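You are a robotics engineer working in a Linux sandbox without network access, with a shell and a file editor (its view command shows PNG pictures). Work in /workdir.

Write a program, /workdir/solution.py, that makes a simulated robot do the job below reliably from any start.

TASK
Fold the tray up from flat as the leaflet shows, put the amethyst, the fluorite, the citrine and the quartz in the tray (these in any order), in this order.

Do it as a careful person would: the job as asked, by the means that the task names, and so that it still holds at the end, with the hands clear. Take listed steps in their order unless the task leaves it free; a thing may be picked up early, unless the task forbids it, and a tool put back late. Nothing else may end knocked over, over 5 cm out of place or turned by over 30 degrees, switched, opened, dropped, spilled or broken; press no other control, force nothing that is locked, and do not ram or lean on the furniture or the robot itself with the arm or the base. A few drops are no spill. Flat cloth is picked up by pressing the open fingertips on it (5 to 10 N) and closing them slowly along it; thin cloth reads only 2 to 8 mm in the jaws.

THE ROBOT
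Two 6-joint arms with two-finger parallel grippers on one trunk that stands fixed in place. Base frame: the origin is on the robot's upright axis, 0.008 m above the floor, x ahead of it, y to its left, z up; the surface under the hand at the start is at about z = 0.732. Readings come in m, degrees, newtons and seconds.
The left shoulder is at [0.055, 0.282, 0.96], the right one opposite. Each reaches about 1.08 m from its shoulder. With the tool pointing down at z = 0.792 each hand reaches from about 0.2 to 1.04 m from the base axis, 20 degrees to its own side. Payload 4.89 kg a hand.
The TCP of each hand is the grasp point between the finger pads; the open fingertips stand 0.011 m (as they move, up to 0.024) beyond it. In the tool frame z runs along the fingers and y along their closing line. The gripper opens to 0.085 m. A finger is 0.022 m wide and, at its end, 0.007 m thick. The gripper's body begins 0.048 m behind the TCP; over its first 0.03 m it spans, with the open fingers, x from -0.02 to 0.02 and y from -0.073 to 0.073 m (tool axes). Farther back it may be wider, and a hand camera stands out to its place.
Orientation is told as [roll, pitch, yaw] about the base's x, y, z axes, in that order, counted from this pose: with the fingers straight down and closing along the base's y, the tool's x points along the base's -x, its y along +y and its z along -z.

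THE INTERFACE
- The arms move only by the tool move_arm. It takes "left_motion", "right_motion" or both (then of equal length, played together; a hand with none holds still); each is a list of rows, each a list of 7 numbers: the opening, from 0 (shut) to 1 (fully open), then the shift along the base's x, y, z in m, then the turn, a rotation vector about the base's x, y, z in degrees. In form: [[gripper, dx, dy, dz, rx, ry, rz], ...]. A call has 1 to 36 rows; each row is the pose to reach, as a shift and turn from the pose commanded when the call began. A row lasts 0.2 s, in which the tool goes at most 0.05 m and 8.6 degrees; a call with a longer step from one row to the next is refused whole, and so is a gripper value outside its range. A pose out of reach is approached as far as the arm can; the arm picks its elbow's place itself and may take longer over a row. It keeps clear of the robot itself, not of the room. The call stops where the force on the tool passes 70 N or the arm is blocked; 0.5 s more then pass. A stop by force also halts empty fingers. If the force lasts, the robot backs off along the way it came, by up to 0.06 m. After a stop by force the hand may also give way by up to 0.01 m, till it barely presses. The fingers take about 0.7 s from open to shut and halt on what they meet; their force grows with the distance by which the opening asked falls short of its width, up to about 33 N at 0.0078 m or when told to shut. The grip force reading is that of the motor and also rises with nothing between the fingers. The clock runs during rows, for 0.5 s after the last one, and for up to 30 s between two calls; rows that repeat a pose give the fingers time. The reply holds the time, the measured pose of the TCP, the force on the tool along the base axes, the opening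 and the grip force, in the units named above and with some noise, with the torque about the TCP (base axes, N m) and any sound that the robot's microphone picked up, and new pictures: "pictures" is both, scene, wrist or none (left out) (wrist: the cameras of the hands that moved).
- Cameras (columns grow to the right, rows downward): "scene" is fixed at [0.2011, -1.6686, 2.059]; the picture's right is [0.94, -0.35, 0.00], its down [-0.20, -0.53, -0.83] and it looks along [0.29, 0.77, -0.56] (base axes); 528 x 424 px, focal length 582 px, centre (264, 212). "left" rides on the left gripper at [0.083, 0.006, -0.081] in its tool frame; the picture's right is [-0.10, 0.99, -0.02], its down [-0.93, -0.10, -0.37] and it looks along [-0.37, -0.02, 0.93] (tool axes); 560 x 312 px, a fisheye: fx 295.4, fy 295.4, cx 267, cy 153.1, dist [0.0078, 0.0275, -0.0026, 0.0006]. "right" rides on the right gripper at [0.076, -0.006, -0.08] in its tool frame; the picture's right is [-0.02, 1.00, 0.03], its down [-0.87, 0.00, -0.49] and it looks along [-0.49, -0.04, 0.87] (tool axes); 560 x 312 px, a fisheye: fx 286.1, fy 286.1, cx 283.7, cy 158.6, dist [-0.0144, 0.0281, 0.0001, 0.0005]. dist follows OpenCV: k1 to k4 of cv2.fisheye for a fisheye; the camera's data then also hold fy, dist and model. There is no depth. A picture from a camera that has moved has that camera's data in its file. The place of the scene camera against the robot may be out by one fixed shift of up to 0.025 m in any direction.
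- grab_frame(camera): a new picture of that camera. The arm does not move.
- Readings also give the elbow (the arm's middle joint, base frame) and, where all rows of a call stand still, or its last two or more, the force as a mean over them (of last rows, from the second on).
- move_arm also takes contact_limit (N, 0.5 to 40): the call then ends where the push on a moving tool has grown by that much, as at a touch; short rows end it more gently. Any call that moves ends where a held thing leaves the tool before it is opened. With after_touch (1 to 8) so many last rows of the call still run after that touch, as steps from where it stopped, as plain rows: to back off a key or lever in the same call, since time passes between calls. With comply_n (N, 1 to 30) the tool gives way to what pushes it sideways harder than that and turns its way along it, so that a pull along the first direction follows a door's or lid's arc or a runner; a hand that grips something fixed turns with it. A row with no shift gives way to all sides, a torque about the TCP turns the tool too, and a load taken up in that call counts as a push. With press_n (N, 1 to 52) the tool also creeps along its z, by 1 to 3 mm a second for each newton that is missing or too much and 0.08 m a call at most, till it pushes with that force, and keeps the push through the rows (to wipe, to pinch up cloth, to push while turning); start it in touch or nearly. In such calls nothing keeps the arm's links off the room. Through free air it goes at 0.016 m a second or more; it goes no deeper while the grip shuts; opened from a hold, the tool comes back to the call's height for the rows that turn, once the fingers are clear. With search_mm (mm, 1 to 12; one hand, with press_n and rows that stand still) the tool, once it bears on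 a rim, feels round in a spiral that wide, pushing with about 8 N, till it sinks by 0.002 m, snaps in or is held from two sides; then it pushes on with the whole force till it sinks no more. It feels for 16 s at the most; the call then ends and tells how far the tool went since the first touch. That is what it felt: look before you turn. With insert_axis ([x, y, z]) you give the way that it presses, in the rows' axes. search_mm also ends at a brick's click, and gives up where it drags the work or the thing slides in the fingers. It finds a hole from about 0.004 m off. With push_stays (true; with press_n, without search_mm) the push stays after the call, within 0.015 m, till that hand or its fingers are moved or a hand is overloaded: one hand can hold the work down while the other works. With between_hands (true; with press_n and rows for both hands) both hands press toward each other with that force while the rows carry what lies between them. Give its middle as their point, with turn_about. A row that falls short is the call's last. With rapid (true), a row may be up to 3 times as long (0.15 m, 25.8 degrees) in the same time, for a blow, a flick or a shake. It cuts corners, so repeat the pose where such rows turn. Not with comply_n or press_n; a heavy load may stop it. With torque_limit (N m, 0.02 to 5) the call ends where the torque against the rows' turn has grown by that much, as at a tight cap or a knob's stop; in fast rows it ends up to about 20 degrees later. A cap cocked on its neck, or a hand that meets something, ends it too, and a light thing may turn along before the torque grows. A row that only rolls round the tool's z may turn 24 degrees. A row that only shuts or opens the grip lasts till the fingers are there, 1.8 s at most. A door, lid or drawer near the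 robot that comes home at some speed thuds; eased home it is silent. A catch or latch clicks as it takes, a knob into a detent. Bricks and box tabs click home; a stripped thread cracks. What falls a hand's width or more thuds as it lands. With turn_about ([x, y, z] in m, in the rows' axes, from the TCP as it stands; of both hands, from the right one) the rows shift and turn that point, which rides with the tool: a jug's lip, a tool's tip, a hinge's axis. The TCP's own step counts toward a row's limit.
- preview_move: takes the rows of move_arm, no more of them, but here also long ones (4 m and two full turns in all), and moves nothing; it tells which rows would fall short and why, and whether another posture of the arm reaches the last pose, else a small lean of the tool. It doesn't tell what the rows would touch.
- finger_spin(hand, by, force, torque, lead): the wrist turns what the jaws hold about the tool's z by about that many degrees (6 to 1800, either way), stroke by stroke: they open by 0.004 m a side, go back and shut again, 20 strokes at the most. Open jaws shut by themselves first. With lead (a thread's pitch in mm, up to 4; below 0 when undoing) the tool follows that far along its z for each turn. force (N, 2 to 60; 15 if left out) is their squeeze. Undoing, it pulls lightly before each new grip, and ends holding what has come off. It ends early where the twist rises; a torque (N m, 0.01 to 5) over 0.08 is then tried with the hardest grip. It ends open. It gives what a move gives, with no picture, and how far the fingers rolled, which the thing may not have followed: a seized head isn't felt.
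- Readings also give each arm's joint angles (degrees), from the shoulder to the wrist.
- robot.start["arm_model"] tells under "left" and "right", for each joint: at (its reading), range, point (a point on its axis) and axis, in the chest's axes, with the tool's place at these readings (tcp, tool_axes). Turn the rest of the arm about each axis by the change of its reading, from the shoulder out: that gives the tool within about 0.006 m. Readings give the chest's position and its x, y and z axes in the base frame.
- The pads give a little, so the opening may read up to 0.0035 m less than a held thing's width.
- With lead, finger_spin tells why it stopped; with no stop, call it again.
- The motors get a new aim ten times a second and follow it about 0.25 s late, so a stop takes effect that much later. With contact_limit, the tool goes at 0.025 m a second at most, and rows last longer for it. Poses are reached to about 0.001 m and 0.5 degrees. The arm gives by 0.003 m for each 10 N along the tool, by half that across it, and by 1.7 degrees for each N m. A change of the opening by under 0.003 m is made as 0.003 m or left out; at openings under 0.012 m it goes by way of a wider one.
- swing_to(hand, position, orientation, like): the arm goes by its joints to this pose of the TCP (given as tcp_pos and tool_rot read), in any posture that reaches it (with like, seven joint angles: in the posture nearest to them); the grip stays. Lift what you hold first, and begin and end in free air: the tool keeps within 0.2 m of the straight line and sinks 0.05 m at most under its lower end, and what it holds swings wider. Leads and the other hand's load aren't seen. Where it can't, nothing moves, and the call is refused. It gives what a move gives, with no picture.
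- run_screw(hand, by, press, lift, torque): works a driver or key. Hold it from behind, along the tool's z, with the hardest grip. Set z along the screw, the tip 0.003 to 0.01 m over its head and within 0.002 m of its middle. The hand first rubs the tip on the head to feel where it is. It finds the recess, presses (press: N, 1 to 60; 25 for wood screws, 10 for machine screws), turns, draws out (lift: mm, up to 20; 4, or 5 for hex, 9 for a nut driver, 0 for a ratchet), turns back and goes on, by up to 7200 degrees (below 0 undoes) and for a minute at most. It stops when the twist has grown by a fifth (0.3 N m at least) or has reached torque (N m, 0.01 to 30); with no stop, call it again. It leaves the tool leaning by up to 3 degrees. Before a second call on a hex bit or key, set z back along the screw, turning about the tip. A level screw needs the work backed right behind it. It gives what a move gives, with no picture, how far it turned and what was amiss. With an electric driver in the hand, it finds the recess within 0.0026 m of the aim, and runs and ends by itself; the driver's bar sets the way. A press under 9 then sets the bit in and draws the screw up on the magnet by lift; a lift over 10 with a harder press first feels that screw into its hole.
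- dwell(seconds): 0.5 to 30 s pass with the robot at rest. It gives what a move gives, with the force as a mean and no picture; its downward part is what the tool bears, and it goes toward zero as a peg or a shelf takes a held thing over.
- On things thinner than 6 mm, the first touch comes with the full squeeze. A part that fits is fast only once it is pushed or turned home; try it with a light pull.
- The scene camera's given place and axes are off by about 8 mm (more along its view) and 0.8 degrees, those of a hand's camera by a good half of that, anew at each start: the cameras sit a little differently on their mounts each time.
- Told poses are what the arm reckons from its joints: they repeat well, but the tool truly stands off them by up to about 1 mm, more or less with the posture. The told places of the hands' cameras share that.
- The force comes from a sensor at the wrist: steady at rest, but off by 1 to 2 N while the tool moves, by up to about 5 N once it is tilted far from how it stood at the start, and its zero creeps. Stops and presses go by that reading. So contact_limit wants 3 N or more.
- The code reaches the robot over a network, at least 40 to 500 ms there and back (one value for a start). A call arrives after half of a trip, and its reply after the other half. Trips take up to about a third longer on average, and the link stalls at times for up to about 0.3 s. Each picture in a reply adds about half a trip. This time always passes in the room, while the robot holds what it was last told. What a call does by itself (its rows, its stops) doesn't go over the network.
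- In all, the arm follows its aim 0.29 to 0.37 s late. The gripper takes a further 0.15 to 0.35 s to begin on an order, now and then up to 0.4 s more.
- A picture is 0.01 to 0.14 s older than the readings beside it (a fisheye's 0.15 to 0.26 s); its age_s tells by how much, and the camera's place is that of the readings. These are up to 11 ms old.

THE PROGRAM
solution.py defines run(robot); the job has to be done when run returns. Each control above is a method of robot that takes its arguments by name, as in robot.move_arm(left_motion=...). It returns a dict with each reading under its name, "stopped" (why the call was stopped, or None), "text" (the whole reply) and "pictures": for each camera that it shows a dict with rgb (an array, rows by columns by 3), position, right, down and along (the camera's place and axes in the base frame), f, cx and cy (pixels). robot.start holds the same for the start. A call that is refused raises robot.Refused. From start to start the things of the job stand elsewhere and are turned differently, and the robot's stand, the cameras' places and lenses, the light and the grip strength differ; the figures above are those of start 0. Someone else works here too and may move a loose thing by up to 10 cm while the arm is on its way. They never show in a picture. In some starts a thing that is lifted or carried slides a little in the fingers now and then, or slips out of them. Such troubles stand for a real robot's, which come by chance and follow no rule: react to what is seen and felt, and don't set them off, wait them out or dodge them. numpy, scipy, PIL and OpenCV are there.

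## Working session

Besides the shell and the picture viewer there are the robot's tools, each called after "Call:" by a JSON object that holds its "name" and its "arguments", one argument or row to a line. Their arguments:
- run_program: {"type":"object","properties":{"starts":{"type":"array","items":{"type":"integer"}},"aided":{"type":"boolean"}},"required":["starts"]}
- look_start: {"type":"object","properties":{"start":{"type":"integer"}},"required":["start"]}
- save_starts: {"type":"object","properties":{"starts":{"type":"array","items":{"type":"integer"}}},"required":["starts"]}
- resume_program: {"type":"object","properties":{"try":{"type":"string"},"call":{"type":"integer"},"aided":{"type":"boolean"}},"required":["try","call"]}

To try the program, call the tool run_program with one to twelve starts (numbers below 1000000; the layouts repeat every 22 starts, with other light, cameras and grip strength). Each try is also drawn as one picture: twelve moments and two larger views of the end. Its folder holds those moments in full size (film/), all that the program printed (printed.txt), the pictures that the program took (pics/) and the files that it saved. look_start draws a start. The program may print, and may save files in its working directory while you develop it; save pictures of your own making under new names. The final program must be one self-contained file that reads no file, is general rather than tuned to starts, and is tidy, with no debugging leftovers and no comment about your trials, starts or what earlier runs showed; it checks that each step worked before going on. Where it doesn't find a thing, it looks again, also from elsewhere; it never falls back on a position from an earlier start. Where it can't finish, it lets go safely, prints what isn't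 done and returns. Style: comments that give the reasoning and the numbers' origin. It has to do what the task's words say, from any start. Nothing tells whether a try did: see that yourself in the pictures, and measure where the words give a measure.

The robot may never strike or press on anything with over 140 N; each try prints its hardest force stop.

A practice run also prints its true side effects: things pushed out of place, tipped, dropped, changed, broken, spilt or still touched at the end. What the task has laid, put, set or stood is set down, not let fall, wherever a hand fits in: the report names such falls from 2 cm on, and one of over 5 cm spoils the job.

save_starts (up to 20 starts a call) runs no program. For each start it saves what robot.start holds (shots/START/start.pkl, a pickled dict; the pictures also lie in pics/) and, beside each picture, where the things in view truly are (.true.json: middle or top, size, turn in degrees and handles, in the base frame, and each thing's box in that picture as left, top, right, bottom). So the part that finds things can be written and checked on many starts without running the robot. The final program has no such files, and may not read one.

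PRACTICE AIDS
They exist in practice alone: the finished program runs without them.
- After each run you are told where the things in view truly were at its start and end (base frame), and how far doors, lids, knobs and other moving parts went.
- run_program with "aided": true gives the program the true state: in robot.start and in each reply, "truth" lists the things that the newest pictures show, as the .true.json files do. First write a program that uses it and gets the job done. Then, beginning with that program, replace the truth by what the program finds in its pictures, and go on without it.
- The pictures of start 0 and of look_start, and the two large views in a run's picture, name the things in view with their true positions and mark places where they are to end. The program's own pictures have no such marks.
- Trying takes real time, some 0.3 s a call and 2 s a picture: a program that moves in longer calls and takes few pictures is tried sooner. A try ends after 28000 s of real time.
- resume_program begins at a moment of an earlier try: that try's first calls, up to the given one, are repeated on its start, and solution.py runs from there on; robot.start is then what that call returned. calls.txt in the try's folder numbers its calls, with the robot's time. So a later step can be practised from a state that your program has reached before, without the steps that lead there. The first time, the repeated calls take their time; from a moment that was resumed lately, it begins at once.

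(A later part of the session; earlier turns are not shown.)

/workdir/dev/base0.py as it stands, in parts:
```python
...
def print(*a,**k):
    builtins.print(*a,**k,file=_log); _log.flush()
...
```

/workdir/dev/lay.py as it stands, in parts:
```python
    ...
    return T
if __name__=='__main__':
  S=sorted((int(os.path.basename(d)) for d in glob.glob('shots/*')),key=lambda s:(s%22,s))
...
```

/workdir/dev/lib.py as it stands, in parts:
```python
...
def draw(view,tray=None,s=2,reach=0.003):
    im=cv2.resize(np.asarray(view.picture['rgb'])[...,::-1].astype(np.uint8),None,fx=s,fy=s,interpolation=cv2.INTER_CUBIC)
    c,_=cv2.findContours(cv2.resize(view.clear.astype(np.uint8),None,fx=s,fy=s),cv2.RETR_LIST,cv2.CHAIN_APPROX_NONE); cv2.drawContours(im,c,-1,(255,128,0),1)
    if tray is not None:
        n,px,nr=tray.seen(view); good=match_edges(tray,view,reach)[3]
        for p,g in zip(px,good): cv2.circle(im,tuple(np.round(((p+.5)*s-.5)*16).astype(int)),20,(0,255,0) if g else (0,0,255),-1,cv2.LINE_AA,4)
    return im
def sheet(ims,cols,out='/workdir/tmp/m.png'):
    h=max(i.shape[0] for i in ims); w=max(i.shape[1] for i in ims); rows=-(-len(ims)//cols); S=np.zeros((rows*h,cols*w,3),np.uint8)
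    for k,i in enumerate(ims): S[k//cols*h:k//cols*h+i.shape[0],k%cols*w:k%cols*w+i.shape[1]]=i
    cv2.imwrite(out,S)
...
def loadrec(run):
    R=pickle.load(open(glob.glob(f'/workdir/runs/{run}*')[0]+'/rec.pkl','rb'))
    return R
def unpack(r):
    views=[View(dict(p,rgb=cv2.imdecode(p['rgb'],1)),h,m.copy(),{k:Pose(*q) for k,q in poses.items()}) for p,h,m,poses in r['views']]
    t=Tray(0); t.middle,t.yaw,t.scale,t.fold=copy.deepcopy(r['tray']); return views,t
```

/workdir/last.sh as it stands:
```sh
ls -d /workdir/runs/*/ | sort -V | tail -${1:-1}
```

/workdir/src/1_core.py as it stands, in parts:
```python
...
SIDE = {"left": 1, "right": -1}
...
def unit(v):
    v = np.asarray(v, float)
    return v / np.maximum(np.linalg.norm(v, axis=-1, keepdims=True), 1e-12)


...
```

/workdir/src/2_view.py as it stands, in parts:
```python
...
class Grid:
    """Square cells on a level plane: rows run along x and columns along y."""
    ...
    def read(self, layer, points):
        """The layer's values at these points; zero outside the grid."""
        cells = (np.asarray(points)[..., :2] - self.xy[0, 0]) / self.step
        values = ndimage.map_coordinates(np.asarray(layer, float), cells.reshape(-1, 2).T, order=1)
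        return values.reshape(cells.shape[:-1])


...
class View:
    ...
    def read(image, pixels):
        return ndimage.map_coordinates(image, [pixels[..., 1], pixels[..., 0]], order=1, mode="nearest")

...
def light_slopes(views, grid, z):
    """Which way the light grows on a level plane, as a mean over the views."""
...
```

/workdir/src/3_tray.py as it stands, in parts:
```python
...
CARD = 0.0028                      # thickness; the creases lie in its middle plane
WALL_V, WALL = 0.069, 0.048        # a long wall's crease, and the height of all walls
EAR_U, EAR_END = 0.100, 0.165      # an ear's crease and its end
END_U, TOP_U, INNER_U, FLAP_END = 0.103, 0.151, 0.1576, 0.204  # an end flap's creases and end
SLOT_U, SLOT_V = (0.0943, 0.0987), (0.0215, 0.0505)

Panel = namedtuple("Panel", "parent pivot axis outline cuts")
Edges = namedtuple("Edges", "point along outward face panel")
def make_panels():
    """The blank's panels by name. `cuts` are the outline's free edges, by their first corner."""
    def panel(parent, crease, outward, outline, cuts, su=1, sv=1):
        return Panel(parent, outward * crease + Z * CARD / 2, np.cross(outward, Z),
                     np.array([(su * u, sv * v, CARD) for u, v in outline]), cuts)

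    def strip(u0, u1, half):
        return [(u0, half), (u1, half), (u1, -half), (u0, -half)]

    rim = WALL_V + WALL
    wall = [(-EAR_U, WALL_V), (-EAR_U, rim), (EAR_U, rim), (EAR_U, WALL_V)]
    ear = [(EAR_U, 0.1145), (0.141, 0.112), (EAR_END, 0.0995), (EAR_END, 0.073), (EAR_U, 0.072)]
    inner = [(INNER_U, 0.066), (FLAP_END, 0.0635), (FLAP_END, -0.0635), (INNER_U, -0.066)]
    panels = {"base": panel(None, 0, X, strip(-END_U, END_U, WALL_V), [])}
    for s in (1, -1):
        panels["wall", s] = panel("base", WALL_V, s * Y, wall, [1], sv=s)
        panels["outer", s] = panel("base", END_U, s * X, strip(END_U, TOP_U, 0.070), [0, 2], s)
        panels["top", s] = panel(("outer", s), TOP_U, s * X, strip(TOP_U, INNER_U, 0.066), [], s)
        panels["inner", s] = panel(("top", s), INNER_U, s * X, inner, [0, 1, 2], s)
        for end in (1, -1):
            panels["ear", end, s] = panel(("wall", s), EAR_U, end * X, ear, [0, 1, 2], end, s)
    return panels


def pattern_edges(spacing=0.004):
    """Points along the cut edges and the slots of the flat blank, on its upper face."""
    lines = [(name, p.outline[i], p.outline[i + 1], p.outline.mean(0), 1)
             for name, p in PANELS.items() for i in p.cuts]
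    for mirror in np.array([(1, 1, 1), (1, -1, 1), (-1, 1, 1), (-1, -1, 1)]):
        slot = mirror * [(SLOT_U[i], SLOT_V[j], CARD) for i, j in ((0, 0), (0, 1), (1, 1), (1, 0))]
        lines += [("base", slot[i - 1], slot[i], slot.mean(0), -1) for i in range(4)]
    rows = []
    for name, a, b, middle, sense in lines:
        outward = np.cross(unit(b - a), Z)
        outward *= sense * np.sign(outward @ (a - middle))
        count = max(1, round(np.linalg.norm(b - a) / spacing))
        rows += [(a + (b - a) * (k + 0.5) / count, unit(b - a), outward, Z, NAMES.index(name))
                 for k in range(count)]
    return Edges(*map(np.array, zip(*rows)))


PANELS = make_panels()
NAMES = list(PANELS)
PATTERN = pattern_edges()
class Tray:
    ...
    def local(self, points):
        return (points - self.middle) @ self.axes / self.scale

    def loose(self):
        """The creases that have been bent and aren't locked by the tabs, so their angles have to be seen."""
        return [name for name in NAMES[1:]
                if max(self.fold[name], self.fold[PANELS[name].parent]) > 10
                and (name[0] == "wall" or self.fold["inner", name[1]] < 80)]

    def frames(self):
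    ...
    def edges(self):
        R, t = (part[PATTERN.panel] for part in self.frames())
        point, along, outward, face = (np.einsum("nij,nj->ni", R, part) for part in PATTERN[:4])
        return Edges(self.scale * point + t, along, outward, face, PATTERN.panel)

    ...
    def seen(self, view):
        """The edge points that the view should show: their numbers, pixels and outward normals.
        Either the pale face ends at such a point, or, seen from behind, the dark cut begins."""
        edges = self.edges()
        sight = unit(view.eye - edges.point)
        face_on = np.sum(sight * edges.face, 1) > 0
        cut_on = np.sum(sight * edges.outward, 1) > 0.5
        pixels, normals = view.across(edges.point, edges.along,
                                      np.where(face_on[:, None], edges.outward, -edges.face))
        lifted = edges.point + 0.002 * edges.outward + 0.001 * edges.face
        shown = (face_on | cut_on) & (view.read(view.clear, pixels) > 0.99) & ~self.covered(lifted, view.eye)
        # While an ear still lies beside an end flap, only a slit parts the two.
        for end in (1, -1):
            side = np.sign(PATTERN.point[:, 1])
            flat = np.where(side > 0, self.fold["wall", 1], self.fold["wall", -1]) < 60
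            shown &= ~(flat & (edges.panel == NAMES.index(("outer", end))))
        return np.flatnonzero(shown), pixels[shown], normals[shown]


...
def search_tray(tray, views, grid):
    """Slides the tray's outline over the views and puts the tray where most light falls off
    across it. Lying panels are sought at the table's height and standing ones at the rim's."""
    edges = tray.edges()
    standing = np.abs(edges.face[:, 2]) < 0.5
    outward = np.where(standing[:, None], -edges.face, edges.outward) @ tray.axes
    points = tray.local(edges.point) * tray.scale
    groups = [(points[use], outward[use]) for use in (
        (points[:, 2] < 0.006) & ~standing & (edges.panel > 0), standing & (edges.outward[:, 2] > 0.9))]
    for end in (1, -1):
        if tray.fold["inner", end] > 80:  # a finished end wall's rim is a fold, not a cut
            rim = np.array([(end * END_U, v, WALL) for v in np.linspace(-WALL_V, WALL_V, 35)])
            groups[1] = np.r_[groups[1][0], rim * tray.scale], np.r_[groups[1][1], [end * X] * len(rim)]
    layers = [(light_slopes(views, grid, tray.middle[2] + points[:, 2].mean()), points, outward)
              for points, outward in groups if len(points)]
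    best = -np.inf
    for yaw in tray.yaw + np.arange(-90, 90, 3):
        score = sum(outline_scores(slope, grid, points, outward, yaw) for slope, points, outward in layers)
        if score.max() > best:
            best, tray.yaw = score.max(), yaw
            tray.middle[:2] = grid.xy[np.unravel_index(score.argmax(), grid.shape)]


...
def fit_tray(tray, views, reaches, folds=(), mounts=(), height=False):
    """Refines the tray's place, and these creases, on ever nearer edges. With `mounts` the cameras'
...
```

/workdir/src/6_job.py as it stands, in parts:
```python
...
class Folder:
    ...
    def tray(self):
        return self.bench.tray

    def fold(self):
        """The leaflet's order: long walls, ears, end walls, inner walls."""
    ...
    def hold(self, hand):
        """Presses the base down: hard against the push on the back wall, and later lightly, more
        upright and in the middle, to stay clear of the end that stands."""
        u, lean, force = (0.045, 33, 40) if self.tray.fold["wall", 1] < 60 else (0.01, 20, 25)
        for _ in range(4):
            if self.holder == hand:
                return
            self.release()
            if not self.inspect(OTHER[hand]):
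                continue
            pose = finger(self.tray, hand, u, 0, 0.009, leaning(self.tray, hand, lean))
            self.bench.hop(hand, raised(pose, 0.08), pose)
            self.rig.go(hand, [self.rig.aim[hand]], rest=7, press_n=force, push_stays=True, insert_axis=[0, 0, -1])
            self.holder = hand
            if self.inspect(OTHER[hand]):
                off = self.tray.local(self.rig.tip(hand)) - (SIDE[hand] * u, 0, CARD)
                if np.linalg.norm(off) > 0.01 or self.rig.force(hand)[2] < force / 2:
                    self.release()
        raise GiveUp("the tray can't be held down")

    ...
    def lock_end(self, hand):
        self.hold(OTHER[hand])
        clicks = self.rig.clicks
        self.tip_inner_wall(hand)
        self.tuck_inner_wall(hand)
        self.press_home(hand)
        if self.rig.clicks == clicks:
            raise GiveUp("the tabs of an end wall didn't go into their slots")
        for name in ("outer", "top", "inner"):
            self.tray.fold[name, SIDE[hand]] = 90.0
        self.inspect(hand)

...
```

Call:
{"name": "run_program", "arguments": {
  "starts": [110],
  "aided": true
}}

```text
start 110: the program ran to its end; ended at 817 s after 352 calls; force stops 0; side effects: citrine was let fall 4 cm into its place; picture: runs/033_start110/film.png
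truly, at the start (base frame, m): tray middle [0.842, 0.044, 0.733], turned -106.0 degrees; amethyst middle [0.997, 0.379, 0.753], turned 118.0 degrees; tray inside top [0.846, 0.042, 0.735], turned -106.0 degrees; fluorite middle [0.695, 0.186, 0.754], turned 96.0 degrees; citrine middle [0.824, -0.307, 0.754], turned 114.0 degrees; quartz middle [0.724, -0.272, 0.752], turned 90.0 degrees; tray right inner wall middle [0.791, -0.131, 0.733], turned to 0.0 degrees (shut 90.0, open 0.0); tray right wall top middle [0.799, -0.105, 0.733], turned to 0.0 degrees (shut 90.0, open 0.0); tray right front ear middle [0.718, -0.056, 0.733], turned to 0.0 degrees (shut 90.0, open 0.0); tray right outer wall middle [0.807, -0.079, 0.733], turned to 0.0 degrees (shut 90.0, open 0.0); mounted finch middle [0.915, -0.512, 0.809], turned -148.0 degrees; tray left front ear middle [0.79, 0.194, 0.733], turned to 0.0 degrees (shut 90.0, open 0.0); tray right back ear middle [0.894, -0.107, 0.733], turned to 0.0 degrees (shut 90.0, open 0.0); tray front wall middle [0.752, 0.069, 0.733], turned to 0.0 degrees (shut 90.0, open 0.0)
truly, at the end (base frame, m): tray middle [0.691, 0.02, 0.733], turned 90.0 degrees; amethyst middle [0.682, 0.05, 0.797], turned 0.0 degrees; tray inside top [0.687, 0.02, 0.735], turned 90.0 degrees; fluorite middle [0.679, 0.048, 0.753], turned 19.0 degrees; citrine middle [0.735, 0.001, 0.761], turned 7.0 degrees; quartz middle [0.665, -0.016, 0.755], turned -158.0 degrees
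truly, parts that move: tray right inner wall turns from 90 (shut) to 0 (open) degrees: 0 at the start, 0 to 99.6 on the way, 90.7 at the end; tray right wall top turns from 90 (shut) to 0 (open) degrees: 0 at the start, 0 to 99.3 on the way, 88.4 at the end; tray right front ear turns from 90 (shut) to 0 (open) degrees: 0 at the start, -23.6 to 164.7 on the way, 89.6 at the end; tray right outer wall turns from 90 (shut) to 0 (open) degrees: 0 at the start, 0 to 90.5 on the way, 89.4 at the end; tray left front ear turns from 90 (shut) to 0 (open) degrees: 0 at the start, -23.6 to 165.3 on the way, 89.6 at the end; tray right back ear turns from 90 (shut) to 0 (open) degrees: 0 at the start, -22.2 to 167.4 on the way, 89.6 at the end; tray front wall turns from 90 (shut) to 0 (open) degrees: 0 at the start, 0 to 144.5 on the way, 89.4 at the end; tray left outer wall turns from 90 (shut) to 0 (open) degrees: 0 at the start, 0 to 90.6 on the way, 89.4 at the end
```

```bash
cd /workdir && sed -n '/press_home/,$p' $(./last.sh)/log.txt | cut -c1-220
```

```text
#201 t484 press_home  L0,0,-1/0 R-3,1,25/0 | riw=91 rwt=88
#203 t487 fit_tray [0.8] err -1.2,4.1,-0.1;0.0 fw~78 rfe~87 bw~87 row~39 rwt~1 rbe~89 L0,1,-0/0 R-3,0,25/0 | 
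#207 t494 fit_tray [0.9] err -0.1,0.7,-0.1;-0.2 fw~79 rfe~87 bw~89 row~37 rwt~0 rbe~87 L-0,0,-1/0 R-1,0,0/0 | 
#211 t502 fit_tray [0.95] err -0.7,0.4,-0.1;0.1 fw~79 rfe~87 bw~88 row~36 rwt~2 rbe~87 L-7,3,25/0 R-1,1,0/0 | 
#213 t510 push (-106,-0,87) L-7,3,25/0 R-1,-0,0/0 | lbe=89 liw=4 low=87 lwt=5
#214 t513 push (-69,-0,66) L-7,3,25/0 R-0,-2,3/0 | lfe=90 liw=13 low=91 lwt=55
#216 t528 push (-100,-0,60) L-6,2,25/0 R-1,1,3/51 | liw=8
#216 t528 tip_inner_wall  L-6,2,25/0 R-1,1,3/51 | 
#217 t530 push (-92,-0,48) L-6,2,25/0 R-1,-1,3/46 | lwt=70
#218 t532 push (-88,-1,36) L-6,2,25/0 R-0,-0,3/43 | lwt=92
#219 t533 push (-88,-1,31) L-5,2,25/0 R-1,0,6/36 | liw=18 lwt=100
#220 t535 push (-92,-1,25) L-6,2,25/0 R-0,2,4/25 | liw=45
#221 t536 push (-90,-1,20) L-5,2,25/0 R-1,2,3/30 | 
#222 t538 push (-88,0,6) L-5,2,25/0 R-0,2,1/34 | liw=48
#223 t540 push (-90,-0,5) L-6,2,25/0 R-0,5,-3/31 | liw=55 low=88 lwt=98
#224    >> stopped in row 3 (right hand): the held thing left the tool; the commanded pose is now the measured one
#225 t542 push (-92,0,6) L-5,2,25/0 R-0,4,1/26 | liw=60
#226 t544 push (-94,-0,6) L-5,1,24/0 R-1,5,0/23 | liw=73 lwt=89
#227    >> stopped in row 3 (right hand): the held thing left the tool; the commanded pose is now the measured one
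#228 t547 push (-97,0,6) L-4,1,24/0 R-0,0,-0/18 | liw=103 lwt=71
#229 t549 push (-98,-0,6) L-4,1,24/0 R0,1,-1/14 | 
#230 t550 push (-100,0,6) L-4,1,24/0 R-0,4,1/11 | liw=108 low=90
#231 t552 push (-100,0,6) L-4,1,25/0 R1,-2,-4/9 | 
#232 t554 push (-99,1,8) L-4,1,24/0 R-0,0,-0/30 | liw=102 lwt=77
#233 t556 tuck_inner_wall  L-4,1,24/0 R-1,0,-0/30 | 
#235    >> heard: click, click
#237 t564 press_home  L-4,1,25/0 R-1,0,-0/0 | fw=89 liw=90 lwt=89 tray=(628,19,733,90,0)
#239 t568 fit_tray [0.97] err -1.5,-3.3,-0.1;-0.1 fw~81 bw~88 L-4,2,25/0 R-1,1,1/0 | 
#243 t577 fit_tray [0.75] err 5.0,-0.0,-0.1;0.1 fw~68 bw~97 L0,0,-1/0 R-1,1,-0/0 | 
#249 t593 shift_by_wall  L-0,1,-1/30 R-1,0,0/0 | bw=90 tray=(691,20,733,90,0)
#251 t597 fit_tray [0.67] err 20.3,0.1,-0.1;-0.0 fw~64 bw~112 L0,0,-1/0 R-1,0,0/0 | 
#253 t599 fit_tray [0.65] err 20.8,0.3,-0.1;0.0 fw~64 bw~112 L0,0,-1/0 R-1,0,-0/0 | 
#257 t607 find_block [0.748 0.347 0.731] 0 1.00 L0,-0,-0/75 R-0,0,-0/0 | 
#257 t607 name_mineral fluorite L0,-0,-0/75 R-0,0,-0/0 | 
#257 t607 choose_grip left [0. 0. 0.] True L0,-0,-0/75 R-0,0,-0/0 | 
#260 t616 take False L0,-0,-0/28 R-1,0,0/0 | fluo=(661,301,754,-177,0)
#263 t622 let_go  L0,0,-0/36 R-0,0,0/0 | 
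#263 t622 move False L0,0,-0/36 R-0,0,0/0 | 
#275 t637 fit_tray [0.97 0.87 0.72 0.68 0.69 0.75] err 14.9,-0.7,-0.1;-0.0 fw~71 bw~107 L0,1,-0/0 R-1,-0,-0/0 | 
#275 t637 sort_out [(0.664, 0.303), (0.724, -0.276), (0.826, -0.309), (1.0, 0.381)] L0,1,-0/0 R-1,-0,-0/0 | 
#277 t642 fit_tray [0.66] err 20.3,0.1,-0.1;0.1 fw~64 bw~112 L-0,-0,-0/0 R-0,1,-0/0 | 
#281 t649 find_block [0.66  0.301 0.731] 3 1.00 L0,-0,-1/75 R-1,1,-0/0 | 
#281 t649 name_mineral fluorite L0,-0,-1/75 R-1,1,-0/0 | 
#281 t649 choose_grip left [3. 0. 0.] True L0,-0,-1/75 R-1,1,-0/0 | 
#285 t660 take True L0,0,-1/45 R-0,1,-0/0 | fluo=(660,301,772,-177,0)
#287 t666 carry True (36,-33,53) L-1,-0,1/45 R-0,1,-0/0 | fluo=(744,57,803,-180,0)
#290 t671 let_go  L-0,-0,-1/53 R-1,1,-0/0 | fluo=(678,48,753,18,167)
#290 t671 move True L-0,-0,-1/53 R-1,1,-0/0 | 
#292 t673 fit_tray [0.65] err 21.1,-0.1,-0.1;-0.0 fw~63 bw~113 L-0,0,-1/0 R-1,1,-0/0 | 
#296 t682 find_block [0.996 0.378 0.731] 117 1.00 L0,0,-1/76 R-1,1,-0/0 | 
#296 t682 name_mineral amethyst L0,0,-1/76 R-1,1,-0/0 | 
#296 t682 choose_grip left [27. -8.  0.] False L0,0,-1/76 R-1,1,-0/0 | 
#300 t693 take True L0,0,-2/54 R-1,1,-0/0 | amet=(997,379,771,118,0)
#303 t699 carry True (363,-215,5) L1,0,-0/53 R-0,1,-0/0 | amet=(930,384,754,91,0)
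#306 t704 let_go  L0,-0,-1/61 R-0,1,-0/0 | 
#306 t704 move True L0,-0,-1/61 R-0,1,-0/0 | 
#308 t709 fit_tray [0.69] err 21.4,0.3,-0.1;0.1 fw~63 bw~113 L0,-0,-1/0 R-1,0,-0/0 | 
#312 t717 find_block [0.929 0.384 0.731] 90 1.00 L-0,-1,-0/75 R-1,0,-0/0 | 
#312 t717 name_mineral amethyst L-0,-1,-0/75 R-1,0,-0/0 | 
#312 t717 choose_grip left [90.  0.  0.] True L-0,-1,-0/75 R-1,0,-0/0 | 
#316 t729 take True L0,-0,-2/45 R-1,1,0/0 | amet=(929,384,771,90,0)
#318 t736 carry True (37,32,50) L0,0,-0/45 R-0,0,0/0 | amet=(681,57,800,0,0)
#321 t740 let_go  L0,0,-1/53 R-1,1,0/0 | amet=(681,50,797,1,13)
#321 t740 move True L0,0,-1/53 R-1,1,0/0 | 
#324 t750 fit_tray [0.65] err 22.2,0.1,-0.1;0.0 fw~62 bw~114 L0,-1,-1/0 R-0,1,0/0 | 
#328 t757 find_block [ 0.724 -0.271  0.731] 90 1.04 L0,-0,-1/0 R-0,0,-0/75 | 
#328 t757 name_mineral quartz L0,-0,-1/0 R-0,0,-0/75 | 
#328 t757 choose_grip right [90.  0.  0.] True L0,-0,-1/0 R-0,0,-0/75 | 
#332 t770 take True L0,-0,-0/0 R-0,1,-1/47 | quar=(724,-272,769,90,0)
#334 t776 carry True (-37,-32,52) L1,0,-1/0 R-1,0,1/47 | quar=(745,-17,802,0,0)
#337 t781 let_go  L1,0,-1/0 R-1,0,-1/56 | quar=(665,-15,755,-159,133)
#337 t781 move True L1,0,-1/0 R-1,0,-1/56 | 
#339 t783 fit_tray [0.71] err 16.5,0.3,-0.1;-0.1 fw~60 bw~108 L1,0,-1/0 R-0,0,-0/0 | 
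#343 t791 find_block [ 0.824 -0.307  0.731] 114 1.04 L1,0,-1/0 R-0,0,-0/76 | 
#343 t791 name_mineral citrine L1,0,-1/0 R-0,0,-0/76 | 
#343 t791 choose_grip right [-66.   0.   0.] True L1,0,-1/0 R-0,0,-0/76 | 
#347 t804 take True L1,0,-1/0 R-0,0,-1/46 | citr=(824,-307,771,114,0)
#349 t809 carry True (-37,31,66) L0,0,-1/0 R-0,1,1/46 | citr=(676,-17,816,180,0)
#351 t813 let_go  L0,0,-1/0 R-0,0,-0/54 | citr=(735,1,761,7,95)
#351 t813 move True L0,0,-1/0 R-0,0,-0/54 | 
```

```bash
cd /workdir && cat > dev/t13.py <<'E'
from lib import *
R=loadrec(sys.argv[1]); ims=[]
for n in map(int,sys.argv[2:]):
    r=[r for r in R if r['n']==n][-1]; V,t=unpack(r)
    for v in V: ims.append(draw(v,None,1.5))
sheet(ims,2)
E
python3 dev/t13.py 033 203 239 243 251 324 339
```

```text
(no output)
```

View /workdir/tmp/m.png

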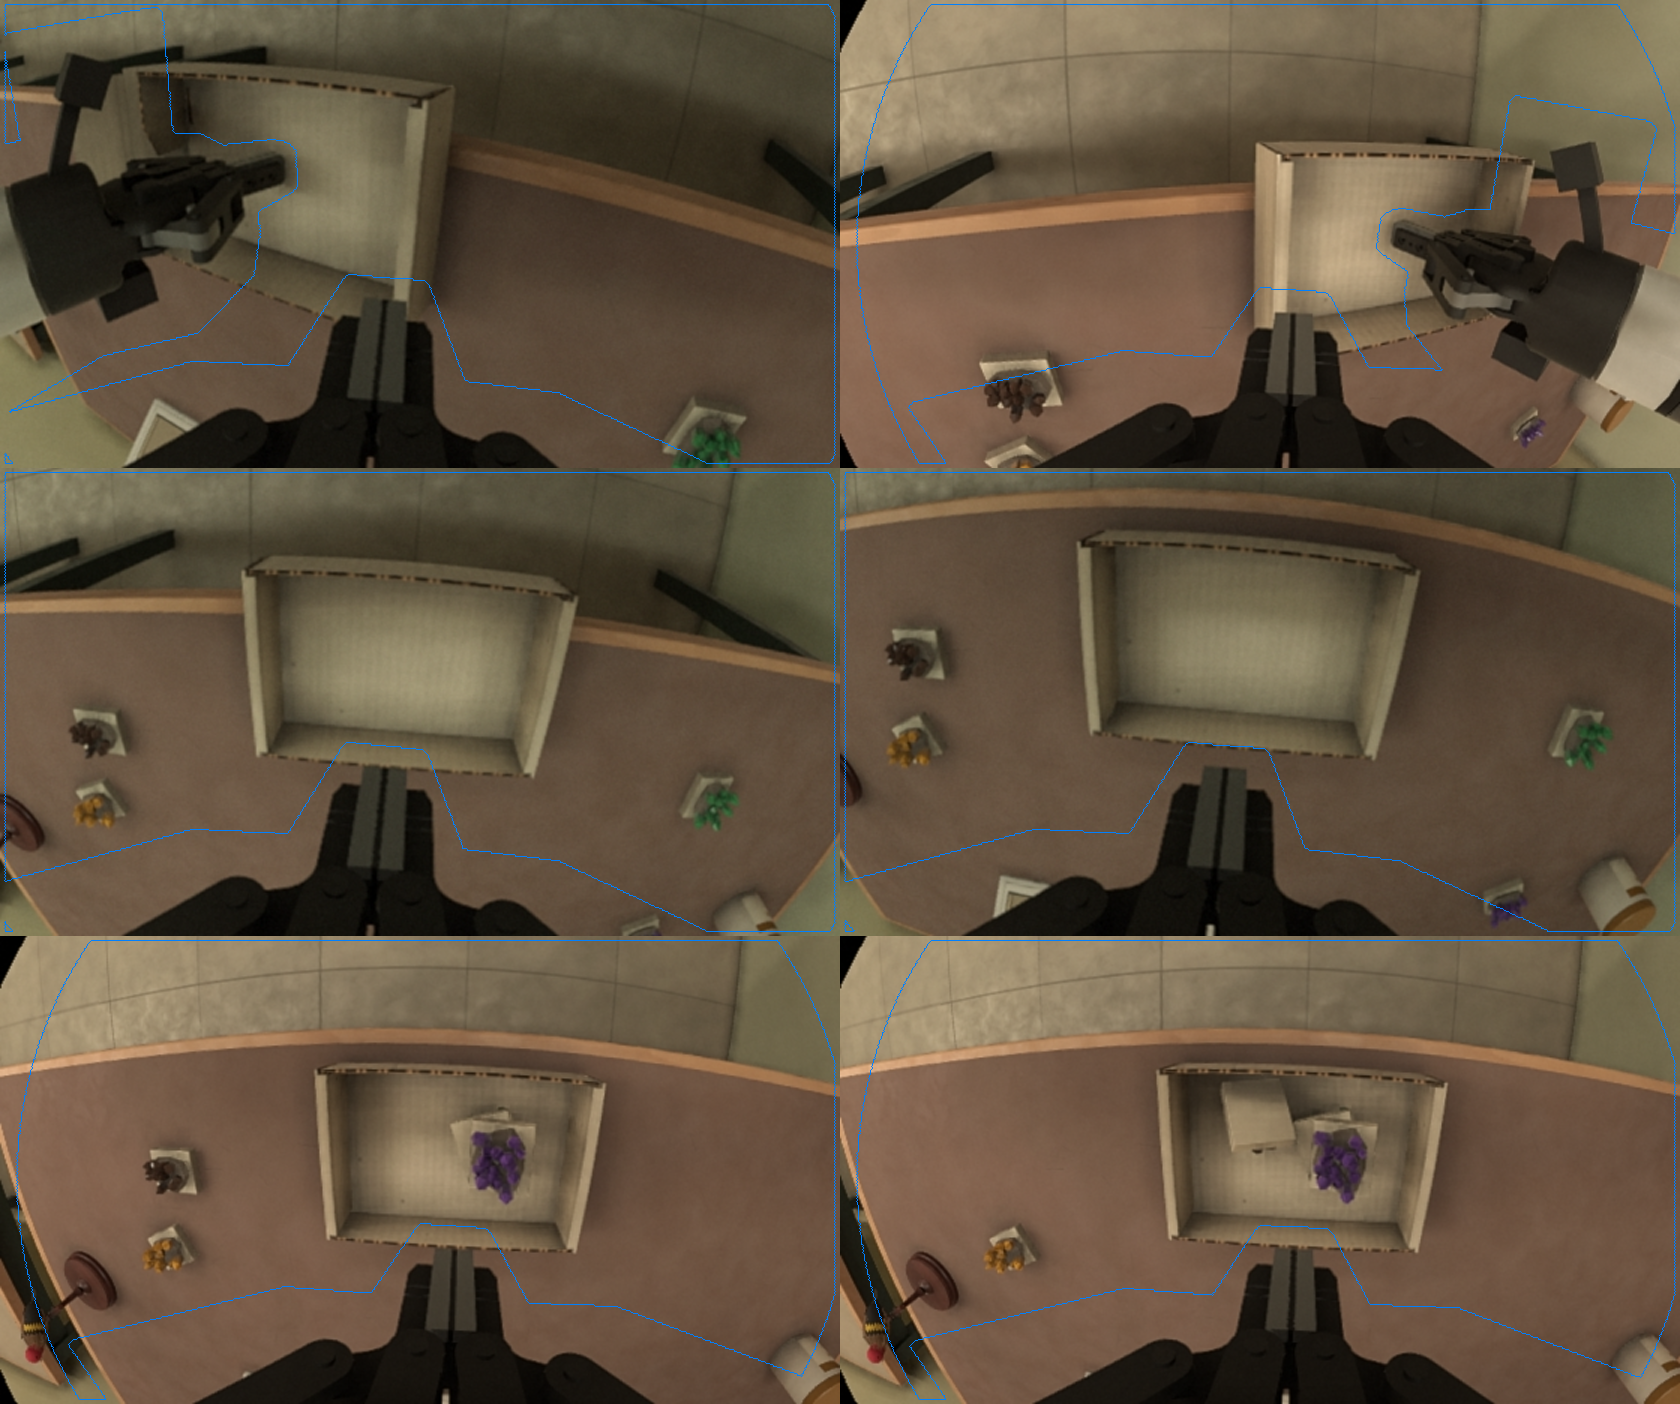

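```bash
cd /workdir && python3 - <<'E'
p='src/3_tray.py'; s=open(p).read()
def rep(a,b):
    global s
    assert s.count(a)==1,a
    s=s.replace(a,b)
rep('''Panel = namedtuple("Panel", "parent pivot axis outline cuts")''','''Panel = namedtuple("Panel", "parent pivot axis outline cuts ridges")''')
rep('''    """The blank's panels by name. `cuts` are the outline's free edges, by their first corner."""
    def panel(parent, crease, outward, outline, cuts, su=1, sv=1):
        return Panel(parent, outward * crease + Z * CARD / 2, np.cross(outward, Z),
                     np.array([(su * u, sv * v, CARD) for u, v in outline]), cuts)
''','''    """The blank's panels by name. Of an outline's sides, numbered by their last corner, `cuts`
    are free edges and `ridges` are creases that show from outside once they are folded."""
    def panel(parent, crease, outward, outline, cuts=(), ridges=(), su=1, sv=1):
        return Panel(parent, outward * crease + Z * CARD / 2, np.cross(outward, Z),
                     np.array([(su * u, sv * v, CARD) for u, v in outline]), cuts, ridges)
''')
a=s.index('    panels = {"base"'); b=s.index('    return panels')
s=s[:a]+'''    outer, top = strip(END_U, TOP_U, 0.070), strip(TOP_U, INNER_U, 0.066)
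    panels = {"base": panel(None, 0, X, strip(-END_U, END_U, WALL_V))}
    for s in (1, -1):
        panels["wall", s] = panel("base", WALL_V, s * Y, wall, [2], [0], sv=s)
        panels["outer", s] = panel("base", END_U, s * X, outer, [1, 3], [0], su=s)
        panels["top", s] = panel(("outer", s), TOP_U, s * X, top, [], [0, 2], su=s)
        panels["inner", s] = panel(("top", s), INNER_U, s * X, inner, [1, 2, 3], su=s)
        for end in (1, -1):
            panels["ear", end, s] = panel(("wall", s), EAR_U, end * X, ear, [1, 2, 3], su=end, sv=s)
'''+s[b:]
a=s.index('def pattern_edges'); b=s.index('PANELS = make_panels()')
s=s[:a]+'''def pattern_edges(spacing=0.004):
    """Points along the cuts and slots on the flat blank's upper face, and the ridges on its lower."""
    lines = [(name, p.outline[i - 1], p.outline[i], p.outline.mean(0), 1, face)
             for name, p in PANELS.items() for sides, face in ((p.cuts, Z), (p.ridges, -Z)) for i in sides]
    for mirror in np.array([(1, 1, 1), (1, -1, 1), (-1, 1, 1), (-1, -1, 1)]):
        slot = mirror * [(SLOT_U[i], SLOT_V[j], CARD) for i, j in ((0, 0), (0, 1), (1, 1), (1, 0))]
        lines += [("base", slot[i - 1], slot[i], slot.mean(0), -1, Z) for i in range(4)]
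    rows = []
    for name, a, b, middle, sense, face in lines:
        outward = np.cross(unit(b - a), Z)
        outward *= sense * np.sign(outward @ (a - middle))
        start = a if face[2] > 0 else a + CARD * (outward / 2 - Z)
        count = max(1, round(np.linalg.norm(b - a) / spacing))
        rows += [(start + (b - a) * (k + 0.5) / count, unit(b - a), outward, face, NAMES.index(name))
                 for k in range(count)]
    return Edges(*map(np.array, zip(*rows)))


'''+s[b:]
rep('''        """The creases that have been bent and aren't locked by the tabs, so their angles have to be seen."""
        return [name for name in NAMES[1:]
                if max(self.fold[name], self.fold[PANELS[name].parent]) > 10
                and (name[0] == "wall" or self.fold["inner", name[1]] < 80)]
''','''        """The creases that have been bent but aren't locked, so that their angles have to be seen."""
        return [name for name in NAMES[1:] if self.fold[name] != LOCKED
                and max(self.fold[name], self.fold[PANELS[name].parent]) > 10]

    def lock(self, end):
        """The tabs hold this end square, and through its ears the long walls."""
        self.fold.update((name, LOCKED) for name in NAMES[1:] if name[0] == "wall" or name[1] == end)
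''')
rep('''SLOT_U, SLOT_V = (0.0943, 0.0987), (0.0215, 0.0505)
''','''SLOT_U, SLOT_V = (0.0943, 0.0987), (0.0215, 0.0505)
LOCKED = 90.0                      # the angle of a crease that the tabs hold
''')
rep('''        cut_on = np.sum(sight * edges.outward, 1) > 0.5
''','''        cut_on = (np.sum(sight * edges.outward, 1) > 0.5) & (PATTERN.face[:, 2] > 0)
''')
a=s.index('    standing = np.abs(edges.face'); b=s.index('    best = -np.inf\n    for yaw in tray.yaw')
s=s[:a]+'''    level, standing = edges.face[:, 2] > 0.95, edges.outward[:, 2] > 0.9
    outward = np.where(standing[:, None], -edges.face, edges.outward) @ tray.axes
    points = tray.local(edges.point) * tray.scale
    layers = [(light_slopes(views, grid, tray.middle[2] + points[use, 2].mean()), points[use], outward[use])
              for use in (level & (points[:, 2] < 0.006), (level | standing) & (points[:, 2] > 0.04))
              if use.any()]
'''+s[b:]
open(p,'w').write(s)
p='src/6_job.py'; s=open(p).read()
rep('''        for name in ("outer", "top", "inner"):
            self.tray.fold[name, SIDE[hand]] = 90.0
''','''        self.tray.lock(SIDE[hand])
''')
open(p,'w').write(s)
E
cat > dev/t14.py <<'E'
# replays all tracking calls of a run with the present model, state taken from the truth with noise
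from lib import *
def true_tray(r,t):
    T=r['truth']; c=T['tray']; t.middle[:2]=c['centre'][:2]; t.yaw=c['yaw']%180
    # which sign do 'left'/'front' have in my frame
    s=1 if (c['yaw']%360)>=180 else -1
    g=lambda n:T.get('tray '+n,{}).get('now')
    def put(k,n):
        if g(n) is not None: t.fold[k]=float(g(n))+1e-3
    put(('wall',s),'front wall'); put(('wall',-s),'back wall')
    for e,w in ((s,'left'),(-s,'right')):
        put(('outer',e),w+' outer wall'); put(('top',e),w+' wall top'); put(('inner',e),w+' inner wall'); put(('ear',e,s),w+' front ear'); put(('ear',e,-s),w+' back ear')
    for e in (1,-1):
        if t.fold['inner',e]>80: t.lock(e)
    return t
if __name__=='__main__':
    R=loadrec(sys.argv[1]); ims=[]; rng=np.random.default_rng(0)
    for r in R:
        if r['kind']!='track': continue
        V,t=unpack(r); t=true_tray(r,t); t0=copy.deepcopy(t); t.middle[:2]+=rng.uniform(-.004,.004,2); t.yaw+=rng.uniform(-1,1)
        sh=fit_tray(t,V,(0.012,0.006,0.003),folds=t.loose())
        t2=copy.deepcopy(t0); t2.middle[:2]+=(.05,.07); search_tray(t2,V,Grid(t2.middle,0.36,0.004))
        print(r['n'],sh.round(2),((t.middle-t0.middle)[:2]*1e3).round(1),round(t.yaw-t0.yaw,1),{n:round(t.fold[n]-t0.fold[n]) for n in NAMES if abs(t.fold[n]-t0.fold[n])>5},'search',((t2.middle-t0.middle)[:2]*1e3).round(),round(t2.yaw-t0.yaw))
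        if str(r['n']) in sys.argv[2:]: ims.append(draw(V[0],t,1.5))
    if ims: sheet(ims,2)
E
cd dev && python3 t14.py 033 203 239 243 339
```

```text
48 [1. 1. 1. 1. 1. 1.] [-1.2 -0.5] -0.1 {} search [-2. -2.] 0
50 [1.] [-1.2 -0.7] -0.1 {} search [-2. -2.] 0
58 [0.99] [-0.8 -0.4] 0.4 {} search [-2. -2.] 0
66 [1.] [-0.8 -0.2] 0.5 {} search [-2. -2.] 0
68 [1.] [-0.5 -0.2] 0.4 {} search [-2. -2.] 0
75 [1.] [-0.5  0.3] 0.0 {} search [-2.  2.] 0
78 [1.] [-0.4  0.2] 0.1 {} search [-2.  2.] 0
82 [0.94] [-1.1  0.1] 0.1 {} search [2. 2.] 0
89 [0.97] [-0.9  0.4] -0.3 {} search [-2.  2.] 0
101 [1.] [-1.5 -0.1] 0.2 {} search [-2. -2.] 0
104 [1.] [-1.  -0.2] 0.2 {} search [ 2. -2.] 0
108 [0.94] [-0.8 -0.1] 0.2 {} search [ 2. -2.] 0
115 [0.96] [-0.8 -0.2] -0.1 {} search [-2. -2.] 0
121 [0.95] [-1.  -0.2] -0.1 {('ear', -1, 1): 11} search [2. 2.] 0
127 [0.96] [-0.8 -0.1] 0.0 {('ear', -1, 1): 10} search [-2.  2.] 0
131 [0.92] [-0.4  0.4] -0.2 {('ear', -1, 1): 7} search [2. 2.] 0
135 [0.9] [-0.3  0.4] -0.2 {('ear', -1, 1): 7} search [-2.  2.] 0
141 [0.97] [-1.2  0.2] -0.2 {} search [6. 2.] -3
147 [0.96] [-0.8  0.1] -0.2 {} search [ 2. -2.] 0
159 [0.97] [-0.4  1.2] 0.3 {} search [   2. -134.] 3
163 [0.85] [-0.4 -0.3] 0.4 {} search [-2.  2.] 0
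167 [0.96] [ 0.1 -0.3] 0.5 {} search [-2.  2.] 0
173 [0.95] [ 0.1 -0.7] -0.0 {} search [-2. 82.] 0
203 [0.77] [ 0.2 -0.3] -0.2 {} search [ 50. 194.] 87
207 [0.93] [-0.3  0.7] -0.2 {} search [2. 2.] 0
211 [0.86] [-0.2  1. ] 0.0 {} search [-2. -6.] 0
239 [0.96] [-0.4  0.8] 0.0 {} search [  54. -198.] -90
243 [0.94] [-1.2 -0.1] 0.2 {} search [ 2. -2.] 0
251 [0.89] [-0.5  0. ] 0.0 {} search [ 2. -2.] 0
253 [0.87] [-0.6  0. ] 0.0 {} search [ 2. -2.] 0
275 [0.66 0.9  0.87 0.89 0.9  0.95] [-0.3  0.1] -0.0 {} search [ 2. -2.] 0
277 [0.89] [-0.5 -0.1] 0.0 {} search [ 2. -2.] 0
292 [0.91] [-0.7 -0.2] 0.0 {} search [-6. -2.] 0
308 [0.91] [-0.8  0.3] 0.0 {} search [-6. -2.] 0
324 [0.87] [-0.8  0.3] 0.0 {} search [ 2. -2.] 0
339 [0.86] [-0.8  0.2] -0.0 {} search [ 6. -2.] 0
```

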